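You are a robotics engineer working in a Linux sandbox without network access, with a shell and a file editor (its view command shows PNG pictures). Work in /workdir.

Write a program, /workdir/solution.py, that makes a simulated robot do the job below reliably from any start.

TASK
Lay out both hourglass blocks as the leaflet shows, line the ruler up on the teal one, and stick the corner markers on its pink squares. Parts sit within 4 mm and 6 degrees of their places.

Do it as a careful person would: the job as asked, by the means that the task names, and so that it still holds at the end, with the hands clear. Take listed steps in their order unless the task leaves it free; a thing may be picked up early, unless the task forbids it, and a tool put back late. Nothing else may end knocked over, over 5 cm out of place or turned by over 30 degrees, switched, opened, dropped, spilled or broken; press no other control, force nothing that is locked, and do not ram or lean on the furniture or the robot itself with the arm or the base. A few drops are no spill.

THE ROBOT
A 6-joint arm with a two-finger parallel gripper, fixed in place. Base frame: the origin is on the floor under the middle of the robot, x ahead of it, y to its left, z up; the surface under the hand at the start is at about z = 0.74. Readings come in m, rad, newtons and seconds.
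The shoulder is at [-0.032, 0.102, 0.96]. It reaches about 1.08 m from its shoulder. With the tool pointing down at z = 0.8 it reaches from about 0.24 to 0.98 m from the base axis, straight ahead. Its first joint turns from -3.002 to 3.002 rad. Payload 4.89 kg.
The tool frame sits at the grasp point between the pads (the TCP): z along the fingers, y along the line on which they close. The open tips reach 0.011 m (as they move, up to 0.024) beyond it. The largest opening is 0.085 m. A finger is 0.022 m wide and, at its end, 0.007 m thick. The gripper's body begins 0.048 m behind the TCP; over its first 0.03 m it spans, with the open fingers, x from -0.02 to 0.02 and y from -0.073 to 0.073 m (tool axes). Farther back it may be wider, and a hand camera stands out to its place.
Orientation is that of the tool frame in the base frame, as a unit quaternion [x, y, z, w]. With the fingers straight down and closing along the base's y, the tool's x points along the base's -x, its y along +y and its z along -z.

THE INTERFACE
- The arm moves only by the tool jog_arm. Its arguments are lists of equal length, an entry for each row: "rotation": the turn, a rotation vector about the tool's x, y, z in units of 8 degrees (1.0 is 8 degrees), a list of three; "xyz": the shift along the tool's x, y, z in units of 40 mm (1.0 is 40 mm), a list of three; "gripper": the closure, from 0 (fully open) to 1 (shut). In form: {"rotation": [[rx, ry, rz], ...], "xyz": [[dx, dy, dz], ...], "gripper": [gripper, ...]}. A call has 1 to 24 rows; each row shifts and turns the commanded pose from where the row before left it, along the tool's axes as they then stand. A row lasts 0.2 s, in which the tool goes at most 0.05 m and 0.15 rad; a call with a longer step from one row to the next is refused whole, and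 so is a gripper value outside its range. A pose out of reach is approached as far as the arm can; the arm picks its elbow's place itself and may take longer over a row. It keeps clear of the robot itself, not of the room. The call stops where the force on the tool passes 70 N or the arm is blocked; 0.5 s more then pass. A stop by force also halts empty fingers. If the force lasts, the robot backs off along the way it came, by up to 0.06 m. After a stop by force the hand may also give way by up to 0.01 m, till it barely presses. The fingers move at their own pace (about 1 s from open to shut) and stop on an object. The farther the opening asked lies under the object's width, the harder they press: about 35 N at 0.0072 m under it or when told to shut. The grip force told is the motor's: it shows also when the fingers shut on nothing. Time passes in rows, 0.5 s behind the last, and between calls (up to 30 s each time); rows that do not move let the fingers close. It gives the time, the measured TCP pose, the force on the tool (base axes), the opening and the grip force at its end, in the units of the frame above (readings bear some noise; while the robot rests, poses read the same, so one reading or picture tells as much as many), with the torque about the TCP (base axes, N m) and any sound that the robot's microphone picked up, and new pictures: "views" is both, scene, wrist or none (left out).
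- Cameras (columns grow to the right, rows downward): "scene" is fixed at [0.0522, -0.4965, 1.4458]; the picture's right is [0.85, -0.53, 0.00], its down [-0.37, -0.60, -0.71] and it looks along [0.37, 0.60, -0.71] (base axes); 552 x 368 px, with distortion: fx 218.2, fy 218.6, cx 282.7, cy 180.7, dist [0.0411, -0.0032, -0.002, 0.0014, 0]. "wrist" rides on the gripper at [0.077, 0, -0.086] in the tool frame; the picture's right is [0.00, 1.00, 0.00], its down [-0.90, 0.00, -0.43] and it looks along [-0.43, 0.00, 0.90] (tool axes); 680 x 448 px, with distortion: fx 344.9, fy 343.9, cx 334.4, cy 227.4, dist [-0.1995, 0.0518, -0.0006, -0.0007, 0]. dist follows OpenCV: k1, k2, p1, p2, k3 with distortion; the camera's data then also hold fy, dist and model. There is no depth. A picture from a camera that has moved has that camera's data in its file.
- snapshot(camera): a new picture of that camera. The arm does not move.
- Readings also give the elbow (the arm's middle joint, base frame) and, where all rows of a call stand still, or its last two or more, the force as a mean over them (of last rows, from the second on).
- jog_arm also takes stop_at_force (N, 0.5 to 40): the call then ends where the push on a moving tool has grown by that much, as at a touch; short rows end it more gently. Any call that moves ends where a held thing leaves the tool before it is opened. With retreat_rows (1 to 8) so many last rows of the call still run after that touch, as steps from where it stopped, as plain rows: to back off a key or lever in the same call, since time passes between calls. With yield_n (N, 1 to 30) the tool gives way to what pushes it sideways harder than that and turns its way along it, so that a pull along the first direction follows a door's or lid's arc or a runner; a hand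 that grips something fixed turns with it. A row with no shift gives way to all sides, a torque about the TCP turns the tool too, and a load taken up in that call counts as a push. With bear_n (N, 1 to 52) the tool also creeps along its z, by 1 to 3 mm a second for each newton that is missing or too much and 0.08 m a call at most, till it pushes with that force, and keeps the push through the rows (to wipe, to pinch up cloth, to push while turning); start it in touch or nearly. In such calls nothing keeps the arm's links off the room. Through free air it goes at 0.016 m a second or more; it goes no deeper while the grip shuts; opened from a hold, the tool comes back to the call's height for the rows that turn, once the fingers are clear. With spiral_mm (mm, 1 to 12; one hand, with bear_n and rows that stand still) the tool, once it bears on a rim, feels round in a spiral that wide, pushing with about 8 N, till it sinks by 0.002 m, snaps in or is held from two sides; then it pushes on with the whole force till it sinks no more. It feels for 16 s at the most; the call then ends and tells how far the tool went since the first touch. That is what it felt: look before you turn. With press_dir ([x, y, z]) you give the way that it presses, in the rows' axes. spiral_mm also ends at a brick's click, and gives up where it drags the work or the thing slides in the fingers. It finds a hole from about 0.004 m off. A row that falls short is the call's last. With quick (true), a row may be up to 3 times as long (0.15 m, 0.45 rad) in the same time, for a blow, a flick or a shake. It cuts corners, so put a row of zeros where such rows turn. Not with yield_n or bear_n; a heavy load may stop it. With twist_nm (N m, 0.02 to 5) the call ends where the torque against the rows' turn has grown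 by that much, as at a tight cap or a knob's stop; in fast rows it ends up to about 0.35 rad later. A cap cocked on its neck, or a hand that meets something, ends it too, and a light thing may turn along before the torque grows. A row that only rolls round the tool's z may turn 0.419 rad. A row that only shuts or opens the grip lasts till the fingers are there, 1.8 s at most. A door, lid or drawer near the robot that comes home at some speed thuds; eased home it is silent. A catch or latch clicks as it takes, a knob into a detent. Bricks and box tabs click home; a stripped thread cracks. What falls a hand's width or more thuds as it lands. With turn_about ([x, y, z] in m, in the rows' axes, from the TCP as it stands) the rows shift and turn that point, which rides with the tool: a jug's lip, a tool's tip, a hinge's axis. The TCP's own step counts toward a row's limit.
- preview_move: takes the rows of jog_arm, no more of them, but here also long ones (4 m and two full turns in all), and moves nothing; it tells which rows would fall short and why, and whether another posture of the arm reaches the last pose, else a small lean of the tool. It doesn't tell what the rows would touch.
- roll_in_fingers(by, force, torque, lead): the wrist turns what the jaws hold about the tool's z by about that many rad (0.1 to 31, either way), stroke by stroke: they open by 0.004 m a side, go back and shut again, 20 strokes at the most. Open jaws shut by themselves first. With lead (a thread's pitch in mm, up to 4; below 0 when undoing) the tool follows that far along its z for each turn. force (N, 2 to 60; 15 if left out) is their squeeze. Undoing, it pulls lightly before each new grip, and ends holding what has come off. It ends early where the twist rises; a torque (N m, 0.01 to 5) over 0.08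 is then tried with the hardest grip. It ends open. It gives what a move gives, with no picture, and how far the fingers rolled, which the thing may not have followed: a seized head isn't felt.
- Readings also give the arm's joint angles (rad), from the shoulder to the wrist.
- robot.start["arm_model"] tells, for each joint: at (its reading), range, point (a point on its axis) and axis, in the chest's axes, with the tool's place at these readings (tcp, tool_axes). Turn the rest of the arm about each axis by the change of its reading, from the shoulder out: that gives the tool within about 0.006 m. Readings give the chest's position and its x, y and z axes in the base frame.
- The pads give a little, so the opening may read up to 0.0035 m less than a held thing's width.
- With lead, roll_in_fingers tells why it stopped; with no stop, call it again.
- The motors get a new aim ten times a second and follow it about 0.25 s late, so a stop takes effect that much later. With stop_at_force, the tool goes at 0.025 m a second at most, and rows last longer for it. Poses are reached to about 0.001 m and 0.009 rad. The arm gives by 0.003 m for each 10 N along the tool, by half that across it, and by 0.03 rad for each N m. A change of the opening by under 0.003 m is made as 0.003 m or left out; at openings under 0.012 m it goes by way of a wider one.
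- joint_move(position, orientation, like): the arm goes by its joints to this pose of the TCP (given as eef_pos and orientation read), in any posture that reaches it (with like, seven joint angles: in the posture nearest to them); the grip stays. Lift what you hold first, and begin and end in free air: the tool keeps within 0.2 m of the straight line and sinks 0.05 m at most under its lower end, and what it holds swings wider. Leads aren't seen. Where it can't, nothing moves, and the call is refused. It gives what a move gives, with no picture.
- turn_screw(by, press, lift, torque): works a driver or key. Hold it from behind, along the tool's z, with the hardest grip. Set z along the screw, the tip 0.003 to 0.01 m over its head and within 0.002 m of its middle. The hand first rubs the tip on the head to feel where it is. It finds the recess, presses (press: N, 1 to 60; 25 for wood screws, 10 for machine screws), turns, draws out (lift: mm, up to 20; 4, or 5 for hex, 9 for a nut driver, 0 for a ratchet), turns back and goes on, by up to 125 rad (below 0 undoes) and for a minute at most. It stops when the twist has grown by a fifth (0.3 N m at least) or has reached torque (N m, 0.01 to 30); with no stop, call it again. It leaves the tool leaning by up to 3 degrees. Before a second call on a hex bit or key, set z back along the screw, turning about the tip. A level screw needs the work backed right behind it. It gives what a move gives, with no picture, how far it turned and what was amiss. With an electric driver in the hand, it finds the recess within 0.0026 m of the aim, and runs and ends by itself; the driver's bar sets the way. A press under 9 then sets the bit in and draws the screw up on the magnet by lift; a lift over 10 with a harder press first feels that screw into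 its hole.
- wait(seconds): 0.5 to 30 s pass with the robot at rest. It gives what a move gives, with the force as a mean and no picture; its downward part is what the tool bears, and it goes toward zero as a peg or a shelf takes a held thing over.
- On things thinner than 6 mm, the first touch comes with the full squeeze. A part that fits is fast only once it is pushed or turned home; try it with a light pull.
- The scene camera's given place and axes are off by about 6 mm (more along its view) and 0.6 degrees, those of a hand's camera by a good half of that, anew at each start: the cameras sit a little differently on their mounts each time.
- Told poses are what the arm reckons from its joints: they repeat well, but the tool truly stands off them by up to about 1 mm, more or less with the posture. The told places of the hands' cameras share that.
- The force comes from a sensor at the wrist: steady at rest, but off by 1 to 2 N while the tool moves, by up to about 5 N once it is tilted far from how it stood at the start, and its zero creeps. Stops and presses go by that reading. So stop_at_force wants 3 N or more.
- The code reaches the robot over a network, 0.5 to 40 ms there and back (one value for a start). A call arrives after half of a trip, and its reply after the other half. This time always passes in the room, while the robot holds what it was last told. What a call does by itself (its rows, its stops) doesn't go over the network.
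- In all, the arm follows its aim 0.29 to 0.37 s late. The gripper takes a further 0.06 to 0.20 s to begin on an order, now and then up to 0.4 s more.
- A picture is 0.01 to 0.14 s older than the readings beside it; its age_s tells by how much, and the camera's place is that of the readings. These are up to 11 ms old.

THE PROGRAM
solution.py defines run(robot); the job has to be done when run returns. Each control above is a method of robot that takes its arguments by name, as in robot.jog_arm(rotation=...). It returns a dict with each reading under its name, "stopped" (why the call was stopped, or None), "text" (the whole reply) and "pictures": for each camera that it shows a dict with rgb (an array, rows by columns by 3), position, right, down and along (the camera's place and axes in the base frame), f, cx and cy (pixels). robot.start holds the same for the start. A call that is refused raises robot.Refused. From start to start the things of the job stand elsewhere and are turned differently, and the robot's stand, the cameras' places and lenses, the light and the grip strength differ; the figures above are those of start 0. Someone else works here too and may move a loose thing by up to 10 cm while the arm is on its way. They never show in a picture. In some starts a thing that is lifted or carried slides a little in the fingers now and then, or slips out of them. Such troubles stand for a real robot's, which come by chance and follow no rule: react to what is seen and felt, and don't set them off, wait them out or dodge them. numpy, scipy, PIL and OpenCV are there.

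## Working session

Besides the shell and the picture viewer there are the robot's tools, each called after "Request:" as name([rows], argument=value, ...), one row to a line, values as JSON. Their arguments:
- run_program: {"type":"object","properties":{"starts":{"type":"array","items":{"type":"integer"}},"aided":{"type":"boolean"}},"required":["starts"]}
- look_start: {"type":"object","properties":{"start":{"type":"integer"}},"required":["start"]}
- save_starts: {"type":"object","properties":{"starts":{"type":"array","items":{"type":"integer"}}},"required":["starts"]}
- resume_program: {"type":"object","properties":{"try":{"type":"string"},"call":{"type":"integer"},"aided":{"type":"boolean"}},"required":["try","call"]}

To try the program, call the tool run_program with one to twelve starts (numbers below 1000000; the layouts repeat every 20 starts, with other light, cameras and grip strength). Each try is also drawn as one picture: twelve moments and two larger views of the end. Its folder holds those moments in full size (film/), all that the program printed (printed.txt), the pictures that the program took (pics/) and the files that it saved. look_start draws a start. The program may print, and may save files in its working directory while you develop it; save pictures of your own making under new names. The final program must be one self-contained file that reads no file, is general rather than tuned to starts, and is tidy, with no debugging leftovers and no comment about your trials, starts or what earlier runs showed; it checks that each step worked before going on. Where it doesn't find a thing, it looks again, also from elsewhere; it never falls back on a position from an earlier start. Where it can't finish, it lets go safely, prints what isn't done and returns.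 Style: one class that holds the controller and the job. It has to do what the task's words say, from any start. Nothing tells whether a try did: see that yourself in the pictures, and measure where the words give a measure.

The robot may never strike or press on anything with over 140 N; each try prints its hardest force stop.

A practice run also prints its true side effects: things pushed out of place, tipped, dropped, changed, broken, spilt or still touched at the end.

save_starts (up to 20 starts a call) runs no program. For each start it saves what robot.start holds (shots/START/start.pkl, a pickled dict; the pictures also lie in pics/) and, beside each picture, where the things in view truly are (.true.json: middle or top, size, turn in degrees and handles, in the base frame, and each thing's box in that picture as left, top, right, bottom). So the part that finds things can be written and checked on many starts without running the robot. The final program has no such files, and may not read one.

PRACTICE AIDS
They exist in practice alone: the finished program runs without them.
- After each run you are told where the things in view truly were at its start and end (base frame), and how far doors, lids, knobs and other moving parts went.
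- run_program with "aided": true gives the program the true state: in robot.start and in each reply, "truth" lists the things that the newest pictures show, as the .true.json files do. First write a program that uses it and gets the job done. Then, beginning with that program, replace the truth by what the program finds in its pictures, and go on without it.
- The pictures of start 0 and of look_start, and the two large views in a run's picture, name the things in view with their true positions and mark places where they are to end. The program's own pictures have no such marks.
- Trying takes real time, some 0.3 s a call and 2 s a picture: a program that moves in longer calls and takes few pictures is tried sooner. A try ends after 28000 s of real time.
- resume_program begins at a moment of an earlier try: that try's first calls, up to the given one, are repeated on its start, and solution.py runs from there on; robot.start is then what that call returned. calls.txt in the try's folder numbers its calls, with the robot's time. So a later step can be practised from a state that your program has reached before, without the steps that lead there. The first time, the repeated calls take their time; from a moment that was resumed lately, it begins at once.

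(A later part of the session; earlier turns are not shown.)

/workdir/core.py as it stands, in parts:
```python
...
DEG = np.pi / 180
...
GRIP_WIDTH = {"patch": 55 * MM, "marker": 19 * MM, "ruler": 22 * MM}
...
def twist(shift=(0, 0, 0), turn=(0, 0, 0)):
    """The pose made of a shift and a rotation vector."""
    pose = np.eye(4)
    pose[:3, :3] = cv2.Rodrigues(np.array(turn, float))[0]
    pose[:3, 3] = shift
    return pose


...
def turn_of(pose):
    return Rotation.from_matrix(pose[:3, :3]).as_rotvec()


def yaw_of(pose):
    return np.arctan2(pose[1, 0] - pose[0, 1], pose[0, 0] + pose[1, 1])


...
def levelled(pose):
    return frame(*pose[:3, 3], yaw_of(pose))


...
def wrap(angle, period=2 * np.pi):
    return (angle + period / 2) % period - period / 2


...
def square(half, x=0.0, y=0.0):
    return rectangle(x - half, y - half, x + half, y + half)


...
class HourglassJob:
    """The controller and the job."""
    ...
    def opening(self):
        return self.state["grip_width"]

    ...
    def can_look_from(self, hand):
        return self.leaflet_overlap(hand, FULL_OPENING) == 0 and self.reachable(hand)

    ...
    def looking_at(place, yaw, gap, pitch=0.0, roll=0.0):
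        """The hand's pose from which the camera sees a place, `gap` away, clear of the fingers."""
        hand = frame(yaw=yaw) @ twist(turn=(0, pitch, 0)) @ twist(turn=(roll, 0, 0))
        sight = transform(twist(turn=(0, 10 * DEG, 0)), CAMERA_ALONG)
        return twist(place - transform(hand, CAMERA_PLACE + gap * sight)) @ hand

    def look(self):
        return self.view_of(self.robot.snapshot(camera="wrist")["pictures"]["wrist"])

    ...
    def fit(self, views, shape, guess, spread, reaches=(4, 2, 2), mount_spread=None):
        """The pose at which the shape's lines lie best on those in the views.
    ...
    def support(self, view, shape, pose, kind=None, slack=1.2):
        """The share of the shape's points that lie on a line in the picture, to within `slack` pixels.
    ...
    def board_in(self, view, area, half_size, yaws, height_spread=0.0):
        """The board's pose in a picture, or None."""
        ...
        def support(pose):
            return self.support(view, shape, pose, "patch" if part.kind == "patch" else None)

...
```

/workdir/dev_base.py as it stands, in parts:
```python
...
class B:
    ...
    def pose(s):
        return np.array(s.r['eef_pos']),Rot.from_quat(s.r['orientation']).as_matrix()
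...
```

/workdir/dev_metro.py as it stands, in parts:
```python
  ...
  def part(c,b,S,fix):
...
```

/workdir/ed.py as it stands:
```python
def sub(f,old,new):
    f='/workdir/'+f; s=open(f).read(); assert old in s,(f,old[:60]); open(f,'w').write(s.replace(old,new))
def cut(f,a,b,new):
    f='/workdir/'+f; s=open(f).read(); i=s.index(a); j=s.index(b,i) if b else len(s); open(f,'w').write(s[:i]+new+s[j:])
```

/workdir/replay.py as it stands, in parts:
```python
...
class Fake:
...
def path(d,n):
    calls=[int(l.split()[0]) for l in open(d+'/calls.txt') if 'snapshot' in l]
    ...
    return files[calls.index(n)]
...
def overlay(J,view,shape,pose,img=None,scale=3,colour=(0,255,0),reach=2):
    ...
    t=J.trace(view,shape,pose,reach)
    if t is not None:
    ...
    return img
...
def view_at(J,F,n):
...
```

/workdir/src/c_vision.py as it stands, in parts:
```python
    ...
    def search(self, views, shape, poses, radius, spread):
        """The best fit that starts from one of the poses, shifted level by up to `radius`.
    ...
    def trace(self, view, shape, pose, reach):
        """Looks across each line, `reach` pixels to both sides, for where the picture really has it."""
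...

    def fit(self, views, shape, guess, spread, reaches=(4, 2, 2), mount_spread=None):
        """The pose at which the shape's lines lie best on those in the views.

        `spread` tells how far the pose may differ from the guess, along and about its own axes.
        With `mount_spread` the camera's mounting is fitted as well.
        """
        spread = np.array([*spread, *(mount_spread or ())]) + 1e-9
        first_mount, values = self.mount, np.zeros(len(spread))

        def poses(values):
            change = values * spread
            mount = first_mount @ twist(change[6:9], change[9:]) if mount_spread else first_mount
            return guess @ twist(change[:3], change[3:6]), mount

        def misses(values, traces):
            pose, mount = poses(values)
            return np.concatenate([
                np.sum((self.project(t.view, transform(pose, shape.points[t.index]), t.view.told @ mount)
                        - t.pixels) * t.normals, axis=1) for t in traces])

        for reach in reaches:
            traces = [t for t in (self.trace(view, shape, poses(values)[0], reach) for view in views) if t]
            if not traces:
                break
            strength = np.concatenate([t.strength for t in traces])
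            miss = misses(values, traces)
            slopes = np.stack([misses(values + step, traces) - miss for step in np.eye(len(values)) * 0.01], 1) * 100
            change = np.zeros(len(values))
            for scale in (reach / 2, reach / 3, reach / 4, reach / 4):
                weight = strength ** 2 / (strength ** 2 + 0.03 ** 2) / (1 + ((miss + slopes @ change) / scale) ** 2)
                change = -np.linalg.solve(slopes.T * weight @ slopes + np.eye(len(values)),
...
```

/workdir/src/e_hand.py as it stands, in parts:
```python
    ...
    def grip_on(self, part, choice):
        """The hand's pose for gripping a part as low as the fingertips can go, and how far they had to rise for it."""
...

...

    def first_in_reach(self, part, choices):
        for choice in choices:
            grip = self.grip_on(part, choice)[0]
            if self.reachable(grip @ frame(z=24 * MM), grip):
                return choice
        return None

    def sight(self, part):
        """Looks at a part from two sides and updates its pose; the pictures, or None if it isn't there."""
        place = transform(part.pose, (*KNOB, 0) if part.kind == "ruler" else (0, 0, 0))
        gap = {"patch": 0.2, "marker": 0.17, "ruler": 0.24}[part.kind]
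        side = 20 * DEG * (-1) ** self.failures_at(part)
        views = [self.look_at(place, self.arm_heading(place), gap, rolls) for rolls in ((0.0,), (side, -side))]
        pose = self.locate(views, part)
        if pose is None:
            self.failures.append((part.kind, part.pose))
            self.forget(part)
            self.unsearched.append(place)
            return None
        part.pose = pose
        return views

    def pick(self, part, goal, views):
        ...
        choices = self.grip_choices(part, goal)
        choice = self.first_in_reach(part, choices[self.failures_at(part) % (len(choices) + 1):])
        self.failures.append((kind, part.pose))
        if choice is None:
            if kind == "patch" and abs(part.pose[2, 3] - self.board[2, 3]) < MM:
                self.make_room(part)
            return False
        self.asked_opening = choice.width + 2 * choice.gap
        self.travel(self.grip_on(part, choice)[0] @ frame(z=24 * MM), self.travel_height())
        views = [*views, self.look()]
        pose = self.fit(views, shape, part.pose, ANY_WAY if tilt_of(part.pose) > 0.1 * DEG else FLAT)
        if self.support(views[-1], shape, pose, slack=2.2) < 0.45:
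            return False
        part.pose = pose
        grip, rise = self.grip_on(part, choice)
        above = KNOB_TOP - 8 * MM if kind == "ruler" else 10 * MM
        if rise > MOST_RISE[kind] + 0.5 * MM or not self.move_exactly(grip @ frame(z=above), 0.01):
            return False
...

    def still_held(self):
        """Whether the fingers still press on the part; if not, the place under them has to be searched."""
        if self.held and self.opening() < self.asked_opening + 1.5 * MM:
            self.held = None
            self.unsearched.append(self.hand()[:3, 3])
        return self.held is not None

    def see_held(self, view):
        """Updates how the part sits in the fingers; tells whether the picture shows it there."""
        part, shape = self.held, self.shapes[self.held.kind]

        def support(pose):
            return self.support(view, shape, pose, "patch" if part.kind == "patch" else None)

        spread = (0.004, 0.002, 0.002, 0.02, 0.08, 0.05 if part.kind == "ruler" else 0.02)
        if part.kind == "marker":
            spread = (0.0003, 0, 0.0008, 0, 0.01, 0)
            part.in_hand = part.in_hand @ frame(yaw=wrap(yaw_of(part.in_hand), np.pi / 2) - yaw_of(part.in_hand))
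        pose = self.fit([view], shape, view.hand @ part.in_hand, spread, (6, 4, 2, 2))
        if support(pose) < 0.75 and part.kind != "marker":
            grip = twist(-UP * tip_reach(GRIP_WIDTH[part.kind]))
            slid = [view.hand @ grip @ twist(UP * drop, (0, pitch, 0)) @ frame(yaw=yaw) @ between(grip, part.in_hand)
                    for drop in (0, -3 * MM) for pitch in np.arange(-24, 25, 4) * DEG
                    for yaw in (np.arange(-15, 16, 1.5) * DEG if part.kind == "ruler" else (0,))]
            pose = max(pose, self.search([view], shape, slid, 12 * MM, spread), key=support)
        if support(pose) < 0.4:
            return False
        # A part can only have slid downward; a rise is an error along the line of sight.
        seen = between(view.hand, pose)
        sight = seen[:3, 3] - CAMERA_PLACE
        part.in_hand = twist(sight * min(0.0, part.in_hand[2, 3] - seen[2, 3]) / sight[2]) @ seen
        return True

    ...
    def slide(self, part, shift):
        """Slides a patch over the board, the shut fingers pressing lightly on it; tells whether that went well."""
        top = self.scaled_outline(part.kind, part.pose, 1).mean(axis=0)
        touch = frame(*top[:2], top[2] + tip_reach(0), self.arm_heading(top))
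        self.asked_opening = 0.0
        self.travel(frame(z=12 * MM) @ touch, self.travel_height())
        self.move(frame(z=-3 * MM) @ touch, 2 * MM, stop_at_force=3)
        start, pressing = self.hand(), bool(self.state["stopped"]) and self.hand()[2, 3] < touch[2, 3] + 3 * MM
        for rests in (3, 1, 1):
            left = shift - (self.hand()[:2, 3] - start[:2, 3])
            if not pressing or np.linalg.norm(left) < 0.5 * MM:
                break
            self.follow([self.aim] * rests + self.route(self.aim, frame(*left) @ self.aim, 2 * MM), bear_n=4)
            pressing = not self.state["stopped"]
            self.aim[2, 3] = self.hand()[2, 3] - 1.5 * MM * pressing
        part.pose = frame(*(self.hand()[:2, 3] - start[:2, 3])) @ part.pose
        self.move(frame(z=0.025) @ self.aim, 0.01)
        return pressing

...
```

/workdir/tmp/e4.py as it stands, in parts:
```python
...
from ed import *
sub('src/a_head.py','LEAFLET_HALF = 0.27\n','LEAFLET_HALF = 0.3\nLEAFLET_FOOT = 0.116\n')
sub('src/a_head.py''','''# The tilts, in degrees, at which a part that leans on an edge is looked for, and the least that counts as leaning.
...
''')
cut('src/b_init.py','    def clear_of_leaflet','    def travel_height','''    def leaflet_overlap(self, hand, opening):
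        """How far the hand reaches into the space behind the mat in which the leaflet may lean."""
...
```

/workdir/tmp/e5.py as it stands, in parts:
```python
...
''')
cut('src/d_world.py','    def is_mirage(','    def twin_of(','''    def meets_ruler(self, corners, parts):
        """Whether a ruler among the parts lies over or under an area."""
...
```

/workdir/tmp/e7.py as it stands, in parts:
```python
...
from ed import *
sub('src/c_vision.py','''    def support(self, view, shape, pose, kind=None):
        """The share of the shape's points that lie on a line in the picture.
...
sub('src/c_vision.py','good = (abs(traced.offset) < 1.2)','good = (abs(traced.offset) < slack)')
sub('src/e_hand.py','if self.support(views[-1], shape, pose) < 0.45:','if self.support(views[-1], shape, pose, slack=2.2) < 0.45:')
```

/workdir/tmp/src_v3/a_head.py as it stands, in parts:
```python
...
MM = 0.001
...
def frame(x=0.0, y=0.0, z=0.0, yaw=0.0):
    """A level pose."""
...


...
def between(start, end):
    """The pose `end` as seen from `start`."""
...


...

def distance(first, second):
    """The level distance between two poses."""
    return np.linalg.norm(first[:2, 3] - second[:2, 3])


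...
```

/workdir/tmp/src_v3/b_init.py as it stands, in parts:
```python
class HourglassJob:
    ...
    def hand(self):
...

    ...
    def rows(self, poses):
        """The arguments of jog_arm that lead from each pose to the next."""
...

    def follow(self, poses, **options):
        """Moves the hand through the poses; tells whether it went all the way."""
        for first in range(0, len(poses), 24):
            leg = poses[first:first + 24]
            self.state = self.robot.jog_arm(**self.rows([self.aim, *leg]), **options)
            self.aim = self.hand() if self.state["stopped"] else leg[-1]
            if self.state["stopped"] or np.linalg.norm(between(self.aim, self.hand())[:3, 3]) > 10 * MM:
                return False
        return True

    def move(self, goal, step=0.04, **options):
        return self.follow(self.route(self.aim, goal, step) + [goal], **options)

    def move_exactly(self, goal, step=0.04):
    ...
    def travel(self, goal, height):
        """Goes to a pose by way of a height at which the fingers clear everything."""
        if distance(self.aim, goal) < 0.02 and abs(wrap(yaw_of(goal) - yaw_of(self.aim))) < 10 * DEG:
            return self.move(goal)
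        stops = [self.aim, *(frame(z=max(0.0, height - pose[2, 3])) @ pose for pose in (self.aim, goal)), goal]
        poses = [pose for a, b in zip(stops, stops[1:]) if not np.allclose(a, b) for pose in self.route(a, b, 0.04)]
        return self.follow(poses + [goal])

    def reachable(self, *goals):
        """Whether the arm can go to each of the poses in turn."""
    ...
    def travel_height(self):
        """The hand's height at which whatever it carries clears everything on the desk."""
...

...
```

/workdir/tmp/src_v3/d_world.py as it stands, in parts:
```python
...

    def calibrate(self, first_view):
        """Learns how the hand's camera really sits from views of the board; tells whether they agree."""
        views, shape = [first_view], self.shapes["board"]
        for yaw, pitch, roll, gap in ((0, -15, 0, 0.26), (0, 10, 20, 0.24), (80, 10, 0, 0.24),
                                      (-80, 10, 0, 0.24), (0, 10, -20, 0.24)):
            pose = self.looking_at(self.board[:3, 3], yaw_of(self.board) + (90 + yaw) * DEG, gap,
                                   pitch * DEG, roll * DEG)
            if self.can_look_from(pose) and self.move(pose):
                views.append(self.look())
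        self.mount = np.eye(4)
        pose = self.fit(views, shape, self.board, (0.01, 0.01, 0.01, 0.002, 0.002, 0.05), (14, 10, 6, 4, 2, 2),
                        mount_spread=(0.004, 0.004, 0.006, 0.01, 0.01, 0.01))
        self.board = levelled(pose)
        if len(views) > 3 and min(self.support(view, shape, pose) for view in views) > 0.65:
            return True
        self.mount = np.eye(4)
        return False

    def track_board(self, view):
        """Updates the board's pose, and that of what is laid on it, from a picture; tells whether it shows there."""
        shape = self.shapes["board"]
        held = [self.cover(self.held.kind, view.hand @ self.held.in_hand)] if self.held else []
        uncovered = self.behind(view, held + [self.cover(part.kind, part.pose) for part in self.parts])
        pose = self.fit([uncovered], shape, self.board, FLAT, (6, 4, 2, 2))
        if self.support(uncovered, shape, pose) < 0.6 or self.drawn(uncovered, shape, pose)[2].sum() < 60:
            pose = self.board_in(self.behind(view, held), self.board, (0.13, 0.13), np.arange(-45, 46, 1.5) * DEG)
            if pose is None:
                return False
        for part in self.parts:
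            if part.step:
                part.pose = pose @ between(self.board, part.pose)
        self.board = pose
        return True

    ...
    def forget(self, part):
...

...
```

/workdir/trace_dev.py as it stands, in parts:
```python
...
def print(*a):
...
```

```bash
cd /workdir && cat > tmp/e8.py <<'E'
import sys; sys.path.insert(0,'/workdir')
from ed import *
cut('src/b_init.py','    def follow(','    def move(','''    def follow(self, poses, **options):
        """Moves the hand through the poses; tells whether it went all the way."""
        for first in range(0, len(poses), 24):
            leg = poses[first:first + 24]
            self.state = self.robot.jog_arm(**self.rows([self.aim, *leg]), **options)
            miss = np.linalg.norm(between(leg[-1], self.hand())[:3, 3])
            if self.state["stopped"] or "out of reach" in self.state["text"] or miss > 6 * MM:
                self.aim = self.hand()
                return False
            self.aim = leg[-1]
        return True

''')
sub('src/b_init.py','stops = [self.aim, *(frame(z=max(0.0, height - pose[2, 3])) @ pose for pose in (self.aim, goal)), goal]','stops = [self.aim, raised(self.aim, height), raised(goal, height), goal]')
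sub('src/a_head.py','''def distance(first''','''def raised(pose, height):
    """The pose lifted to at least a height."""
    return frame(z=max(0.0, height - pose[2, 3])) @ pose


def distance(first''')
cut('src/e_hand.py','    def first_in_reach(','    def sight(','''    def first_in_reach(self, part, choices):
        """The first choice that the arm can reach with some way to spare overhead, or None."""
        for choice in choices:
            grip = self.grip_on(part, choice)[0]
            above = grip @ frame(z=24 * MM)
            if self.reachable(raised(above, self.travel_height() + 0.04), above, grip):
                return choice
        return None

''')
sub('src/e_hand.py','''        self.travel(self.grip_on(part, choice)[0] @ frame(z=24 * MM), self.travel_height())
''','''        if not self.travel(self.grip_on(part, choice)[0] @ frame(z=24 * MM), self.travel_height()):
            return False
''')
sub('src/e_hand.py','''        self.travel(frame(z=12 * MM) @ touch, self.travel_height())
''','''        if not self.travel(frame(z=12 * MM) @ touch, self.travel_height()):
            return False
''')
E
python3 tmp/e8.py; python3 build.py trace_dev.py; awk '$1>=125 && $1<=180' runs/018_start320/trace.txt | cut -c1-150; echo; awk '$1>=0 && $1<=90' runs/018_start329/trace.txt | grep -v short | cut -c1-150; awk '$1>=560 && $1<=630' runs/018_start329/trace.txt | grep -v short| cut -c1-150
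```

```text
 136 #106 pick True (169.3 477.7 748.0 y118.0 t0.0) w 55.1 in hand (-0.4 0.3 -21.6 y-179.6 t0.3)
 140 #108 see_held True (0.5 2.0 -21.6 y-179.3 t1.3) sup 0.39
 144 #111 lower FAILED dz 3.2
 147 #112 hover FAILED
 147 #112 set_aside ASIDE
 149 #115 scan SCAN w-p[-223,24,-3] w-p[84,-184,-1] t-p[-214,-157,-2] w-m[-257,-55,1] p-r[332,32,1] w-p[396,-175,-2] t-p[-317,25,-2] w-m[-379,104,-1] 
 154 #118 scan SCAN w-p[-223,24,-3] w-p[84,-184,-1] t-p[-214,-157,-2] w-m[-257,-55,1] p-r[332,32,1] w-p[396,-175,-2] t-p[-317,25,-2] w-m[-379,104,-1] 
 160 #124 sight navy patch (686.2 103.2 748.0 y-129.7 t0.0)
 169 #131 pick True (686.1 103.3 748.0 y-129.6 t0.0) w 55.1 in hand (-0.2 -0.2 -21.7 y179.9 t0.1)
 172 #133 see_held True (0.4 0.8 -21.7 y-179.9 t0.7) sup 0.97
 175 #135 lower True dz 0.2
 180 #140 inspect 0:-0.1,-0.1,-0.1 1:-0.9,-0.2,-0.0 2:14.5,-12.2,0.1 B(574.6 322.1 760.0 y-44.4 t0.0)

   3 #3 find_board (529.3 147.4 767.0 y-45.4 t0.0)
  20 #18 calibrate False (529.3 150.0 760.0 y-44.8 t0.0) mount [0. 0. 0.]
  23 #21 board_in BOARD SEARCH (529.2 147.7 767.2 y-45.4 t0.0)
  23 #21 find_board (529.2 147.7 767.2 y-45.4 t0.0)
  40 #36 calibrate True (529.7 155.3 759.4 y-45.1 t0.0) mount [3.5 2.1 9.9]
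  53 #45 survey w-p[-223,23,-2] w-p[254,-145,2] t-p[-228,-146,-1] w-p[78,-214,3] n-p[-107,-148,0] p-r[290,11,1] w-p[391,-164,-1] t-p[-318,22,-1] n-p[-
  53 #45 get_ready mat (529.9 154.9 747.4 y-45.2 t0.0)
  59 #51 sight navy patch (347.6 125.9 747.4 y125.8 t0.0)
  64 #54 pick FAILED (347.6 125.9 747.4 y125.8 t0.0) w 71.3
  70 #60 sight navy patch (179.4 305.1 747.4 y102.0 t0.0)
  82 #69 pick True (179.4 305.1 747.4 y102.0 t0.0) w 55.2 in hand (0.1 0.1 -21.4 y0.2 t0.4)
  85 #71 see_held True (0.3 0.1 -21.9 y0.4 t0.5) sup 0.97
  90 #74 lower True dz -0.6
 563 #423 scan SCAN w-m[-371,105,0]
 563 #423 survey w-m[-371,105,0]
 570 #429 sight white marker (341.9 492.7 746.4 y15.8 t31.1)
 583 #436 pick True (341.9 492.7 746.2 y15.7 t31.0) w 19.2 in hand (0.2 -0.3 -25.2 y-22.6 t0.2)
 586 #438 see_held FAILED (0.2 -0.3 -25.2 y-22.6 t0.2) sup 0.32
 591 #441 lower True dz 2.2
 594 #443 set_aside ASIDE
 599 #449 sight white marker (446.2 53.8 747.4 y-22.5 t0.0)
 608 #456 pick True (446.3 53.7 747.4 y-22.7 t0.0) w 19.2 in hand (0.3 0.2 -26.2 y-0.2 t0.3)
 610 #458 see_held True (1.4 0.2 -26.2 y-0.2 t0.4) sup 1.00
 614 #460 lower True dz -0.2
 620 #465 inspect 4:-0.6,0.2,0.1 5:-1.4,-0.1,-0.1 6:-0.3,-0.0,-0.2 7:0.7,-0.4,-0.2 8:0.1,-0.9,0.0 9:-0.3,0.3,0.6 10:0.0,0.8,-0.1 11:-0.7,-0.0,0.6 B(52
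 622 #468 inspect 0:0.6,-0.6,-0.3 1:-0.6,-0.0,0.1 2:-1.1,0.3,-0.1 3:-0.0,-0.2,-0.2 B(530.1 156.2 759.4 y-45.1 t0.0)
 624 #471 inspect 4:-0.6,0.2,0.1 5:-1.4,-0.1,-0.1 6:-0.3,-0.0,-0.2 7:0.7,-0.4,-0.2 8:0.0,-0.9,0.0 9:-0.4,0.5,0.3 10:0.0,0.8,-0.3 11:-0.7,0.0,0.6 B(529
```

```bash
cd /workdir && cat > t_cal.py <<'E'
"""offline calibration test on logged runs"""
import sys,glob,time
from replay import *
import core
from core import *
np.set_printoptions(suppress=True,precision=2,linewidth=200)
def views_of(d):
    F=Fake(d); F.start['pictures']={}
    J=HourglassJob(F); V=[]
    for n,(k,kw,o) in enumerate(F.log,1):
        if k=='snapshot': V.append(view_at(J,F,n))
        if len(V)==6: break
    return J,V
if __name__=='__main__':
    J,V=views_of(sys.argv[1]); S=J.shapes['board']
    B=J.board_in(V[0],frame(0.53,0.15,0.76,-45*DEG),(0.25,0.2),np.arange(0,360,2)*DEG,0.01); print(B[:3,3]*1000)
    pose=J.fit(V,S,B,(0.01,0.01,0.01,0.002,0.002,0.05),(14,10,6,4,2,2),mount_spread=(0.004,0.004,0.006,0.01,0.01,0.01))
    print(pose[:3,3]*1000,J.mount[:3,3]*1000,turn_of(J.mount)/DEG,[round(J.support(v,S,pose),2) for v in V])
    J.mount=np.eye(4)
    I=[cv2.resize(overlay(J,v,S,B,scale=2),None,fx=.5,fy=.5,interpolation=cv2.INTER_AREA) for v in V]
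    cv2.imwrite('tmp/a.png',np.vstack([np.hstack(I[i:i+2]) for i in (0,2,4)]))
E
python3 t_cal.py runs/018_start329; grep -h "calibrate" runs/01[4-8]_*/trace.txt | sed 's/.*mount//' | tr '\n' ' '
```

```text
[529.33 147.37 767.04]
[529.3  149.97 760.05] [-0.39 -0.95  7.37] [ 0.06  0.38 -0.6 ] [np.float64(0.98), np.float64(0.96), np.float64(0.95), np.float64(0.49), np.float64(0.58), np.float64(0.78)]
 [ 2.3 -2.3 -2.7]  [-2.1 -1.1  0.8]  [ 2.2  1.2 -4.3]  [1.2 1.  5.3]  [-3.   1.5  6.3]  [-4.   0.5  4.7]  [ 0.1 -0.4 -2.8]  [-0.4  0.8  0.4]  [ 2.8  0.5 -0.4]  [-0.9 -1.2 -1. ]  [-1.2 -0.1  2.8]  [3.  0.6 0.7]  [ 1.   2.6 -0.6]  [ 1.2 -0.4 -8.8]  [-2.2  1.1  1.2]  [ 2.2 -2.2 -2.7]  [ 0.1 -0.4 -2.8]  [ 2.7  0.4 -0.3]  [3.  0.8 0.6]  [ 2.2  1.2 -4.2]  [-3.5  0.8  1.8]  [ 2.  -1.5  1.6]  [-0.4  2.5 -2.3]  [-2.9 -0.3 -2.9]  [ 1.4  0.2 -2. ]  [ 0.2  0.2 -7. ]  [ 3.2  1.6 -3.2]  [ 1.8 -2.7  3.2]  [-0.2 -1.8  5. ]  [ 0.2 -1.3 -1.2]  [-1.6 -2.8  0.6]  [0. 0. 0.]  [3.5 2.1 9.9] 
```

View /workdir/tmp/a.png

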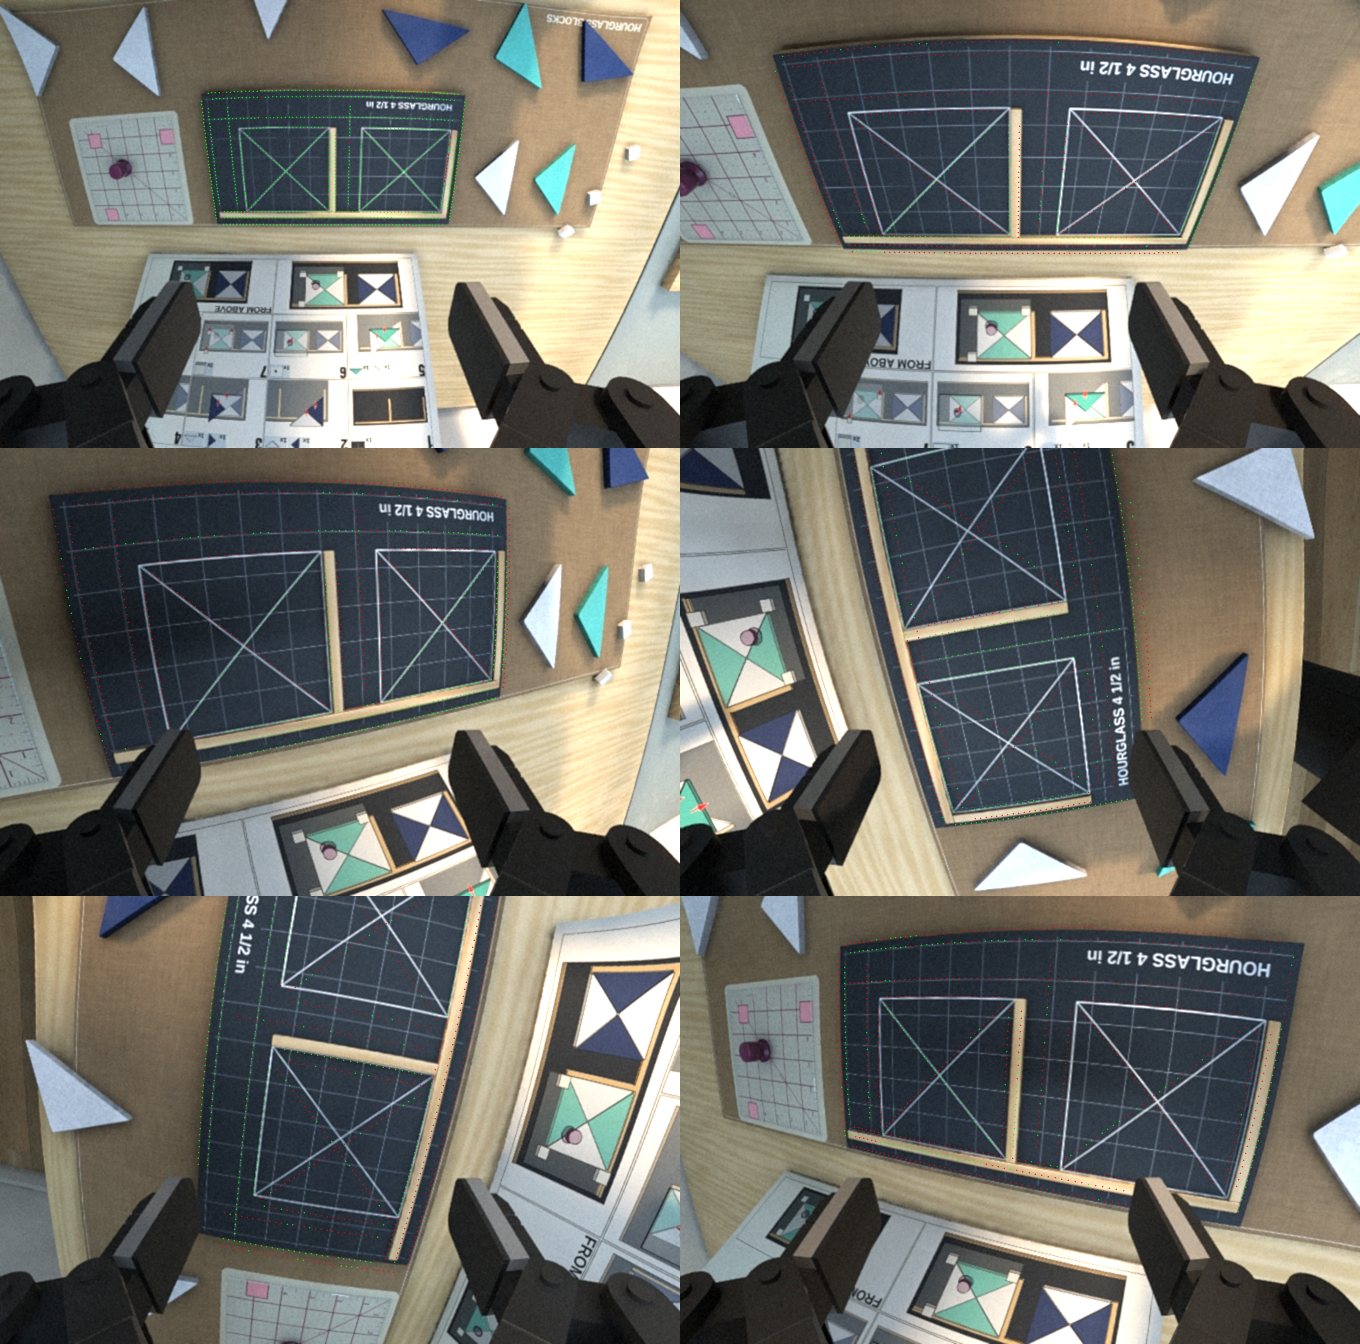

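```bash
cd /workdir && cat > tmp/e9.py <<'E'
import sys; sys.path.insert(0,'/workdir')
from ed import *
sub('src/c_vision.py','''reaches=(4, 2, 2), mount_spread=None):''','''reaches=(4, 2, 2), mount_spread=None, sightings=None):''')
sub('src/c_vision.py','''        With `mount_spread` the camera's mounting is fitted as well.
''','''        With `mount_spread` the camera's mounting is fitted as well. `sightings` tell where each
        view by itself has the shape, if that may be far from the guess.
''')
sub('src/c_vision.py','''            traces = [t for t in (self.trace(view, shape, poses(values)[0], reach) for view in views) if t]
''','''            starts, sightings = sightings or [poses(values)[0]] * len(views), None
            traces = [t for t in (self.trace(view, shape, start, reach) for view, start in zip(views, starts)) if t]
''')
cut('src/d_world.py','    def calibrate(','    def track_board(','''    def calibrate(self, first_view):
        """Looks at the board from several sides to learn how the hand's camera sits; tells whether that worked."""
        views = [first_view]
        for yaw, pitch, roll, gap in ((0, -15, 0, 0.26), (0, 10, 20, 0.24), (80, 10, 0, 0.24),
                                      (-80, 10, 0, 0.24), (0, 10, -20, 0.24)):
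            pose = self.looking_at(self.board[:3, 3], yaw_of(self.board) + (90 + yaw) * DEG, gap,
                                   pitch * DEG, roll * DEG)
            if self.can_look_from(pose) and self.move(pose):
                views.append(self.look())
        return len(views) > 3 and self.fit_mount(views)

    def fit_mount(self, views):
        """Fits the camera's mounting and the board's pose to views of the board; tells whether they all agree."""
        shape = self.shapes["board"]
        sightings = [self.board_in(view, self.board, (0.04, 0.04), np.arange(-3, 4) * DEG, 0.01) for view in views]
        pose = self.fit(views, shape, self.board, (0.01, 0.01, 0.01, 0.002, 0.002, 0.05), (10, 6, 4, 2, 2),
                        mount_spread=(0.004, 0.004, 0.006, 0.01, 0.01, 0.01),
                        sightings=[self.board if seen is None else seen for seen in sightings])
        if min(self.support(view, shape, pose) for view in views) > 0.75:
            self.board = levelled(pose)
            return True
        self.mount = np.eye(4)
        return False

''')
E
python3 tmp/e9.py; python3 build.py trace_dev.py; cat > t_cal2.py <<'E'
from t_cal import *
from multiprocessing import Pool
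import re
cv2.setNumThreads(1)
def one(d):
    J,V=views_of(d); S=J.shapes['board']; out=[]
    m=re.search(r'find_board \((\S+) (\S+) (\S+) y(\S+)',open(d+'/trace.txt').read()); x,y,z,a=map(float,m.groups())
    T=[v.told.copy() for v in V]; rng=np.random.default_rng(abs(hash(d))%1000); ref=None
    for k in range(4):
        E=twist(rng.normal(size=3)*(0.003,0.003,0.005),rng.normal(size=3)*0.4*DEG) if k else np.eye(4)
        for v,t in zip(V,T): v.told=t@E
        J.mount=np.eye(4); J.board=J.board_in(V[0],frame(x/1000,y/1000,0.76,a*DEG),(0.06,0.06),np.arange(-6,7,2)*DEG,0.01)
        if J.board is None: out.append('noboard'); continue
        ok=J.fit_mount(V)
        if k==0: ref=J.board
        out.append('%s%.2f/%.1f'%('' if ok else 'FAIL',min(J.support(v,S,J.board) for v in V),np.linalg.norm((J.board-ref)[:3,3])*1000))
    return d[5:]+' '+' '.join(out)
if __name__=='__main__':
    with Pool(4) as P: print('\n'.join(P.map(one,sorted(glob.glob('runs/01[4-8]_*')))))
E
nproc; time OMP_NUM_THREADS=1 OPENBLAS_NUM_THREADS=1 python3 t_cal2.py
```

```text
2
014_start1 0.90/0.0 0.90/0.0 0.91/0.0 0.91/0.0
014_start18 0.92/0.0 0.92/0.0 0.92/0.0 0.92/0.0
014_start6 0.91/0.0 0.91/0.0 0.91/0.0 0.91/0.0
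014_start9 0.96/0.0 0.96/0.0 0.96/0.0 0.96/0.0
015_start204 0.95/0.0 0.95/0.0 0.95/0.0 0.95/0.0
015_start205 0.95/0.0 0.95/0.0 0.95/0.0 0.95/0.0
015_start208 0.94/0.0 0.94/0.0 0.94/0.0 0.94/0.0
015_start210 0.95/0.0 0.95/0.0 0.95/0.0 0.96/0.0
015_start211 0.95/0.0 0.95/0.0 0.95/0.0 0.96/0.0
015_start212 0.93/0.0 0.93/0.0 0.93/0.0 0.93/0.0
015_start213 0.96/0.0 0.96/0.0 0.96/0.0 0.96/0.0
015_start214 0.92/0.0 0.92/0.0 0.92/0.0 0.92/0.0
015_start216 0.96/0.0 0.96/0.0 0.96/0.0 0.97/0.0
015_start217 0.96/0.0 0.96/0.0 0.96/0.0 0.96/0.0
015_start219 0.88/0.0 0.88/0.0 0.88/0.0 0.88/0.0
016_start1 0.91/0.0 0.91/0.0 0.91/0.0 0.91/0.0
016_start208 0.93/0.0 0.93/0.0 0.93/0.0 0.93/0.0
016_start211 0.96/0.0 0.96/0.0 0.96/0.0 0.96/0.0
016_start214 0.92/0.0 0.92/0.0 0.92/0.0 0.92/0.0
016_start6 0.91/0.0 0.91/0.0 0.91/0.0 0.91/0.0
017_start0 0.94/0.0 0.94/0.0 0.94/0.0 0.94/0.0
017_start3 0.88/0.0 0.89/0.0 0.88/0.0 0.89/0.0
018_start320 0.96/0.0 0.96/0.0 0.97/0.0 0.97/0.0
018_start321 0.96/0.0 0.96/0.0 0.96/0.0 0.96/0.0
018_start322 0.95/0.0 0.95/0.0 0.95/0.0 0.95/0.0
018_start323 0.93/0.0 0.93/0.0 0.93/0.0 0.93/0.0
018_start324 0.94/0.0 0.94/0.0 0.94/0.0 0.94/0.0
018_start325 0.95/0.0 0.95/0.0 0.95/0.0 0.95/0.0
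018_start326 0.95/0.0 0.95/0.0 0.95/0.0 0.95/0.0
018_start327 0.90/0.0 0.90/0.0 0.90/0.0 0.90/0.0
018_start328 0.93/0.0 0.93/0.0 0.93/0.0 0.93/0.0
018_start329 0.93/0.0 0.93/0.0 0.93/0.0 0.93/0.0
real	1m13.386s
user	2m23.783s
sys	0m0.486s
```

```bash
cd /workdir && cat > tmp/e10.py <<'E'
import sys; sys.path.insert(0,'/workdir')
from ed import *
sub('src/d_world.py','for view in views) > 0.75:','for view in views) > 0.7:')
sub('src/e_hand.py','''                self.forget(part)
                self.held, part.step, part.in_hand = part, None, between(self.hand(), part.pose)
''','''                self.hold(part)
''')
sub('src/e_hand.py','''    def still_held(self):''','''    def hold(self, part):
        """Notes how a part sits in the fingers. Where they lie flat on a marker's sides, they have turned it square."""
        self.forget(part)
        self.held, part.step, part.in_hand = part, None, between(self.hand(), part.pose)
        if part.kind == "marker":
            yaw = yaw_of(part.in_hand)
            askew = wrap(yaw, np.pi / 2) if self.opening() > GRIP_WIDTH["marker"] + 1.5 * MM else 0.0
            part.in_hand = part.in_hand @ frame(yaw=askew - yaw)

    def still_held(self):''')
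cut('src/e_hand.py','        spread = (0.004, 0.002, 0.002, 0.02, 0.08, 0.05 if','        pose = self.fit([view], shape, view.hand @ part.in_hand','''        spread = {"patch": (0.004, 0.002, 0.002, 0.02, 0.08, 0.02), "marker": (0.0003, 0, 0.0008, 0, 0.01, 0),
                  "ruler": (0.004, 0.002, 0.002, 0.02, 0.08, 0.05)}[part.kind]
''')
E
python3 tmp/e10.py; python3 build.py trace_dev.py; rm -rf tmp/src_v3; cp -r src tmp/src_v3
```

```text
(no output)
```

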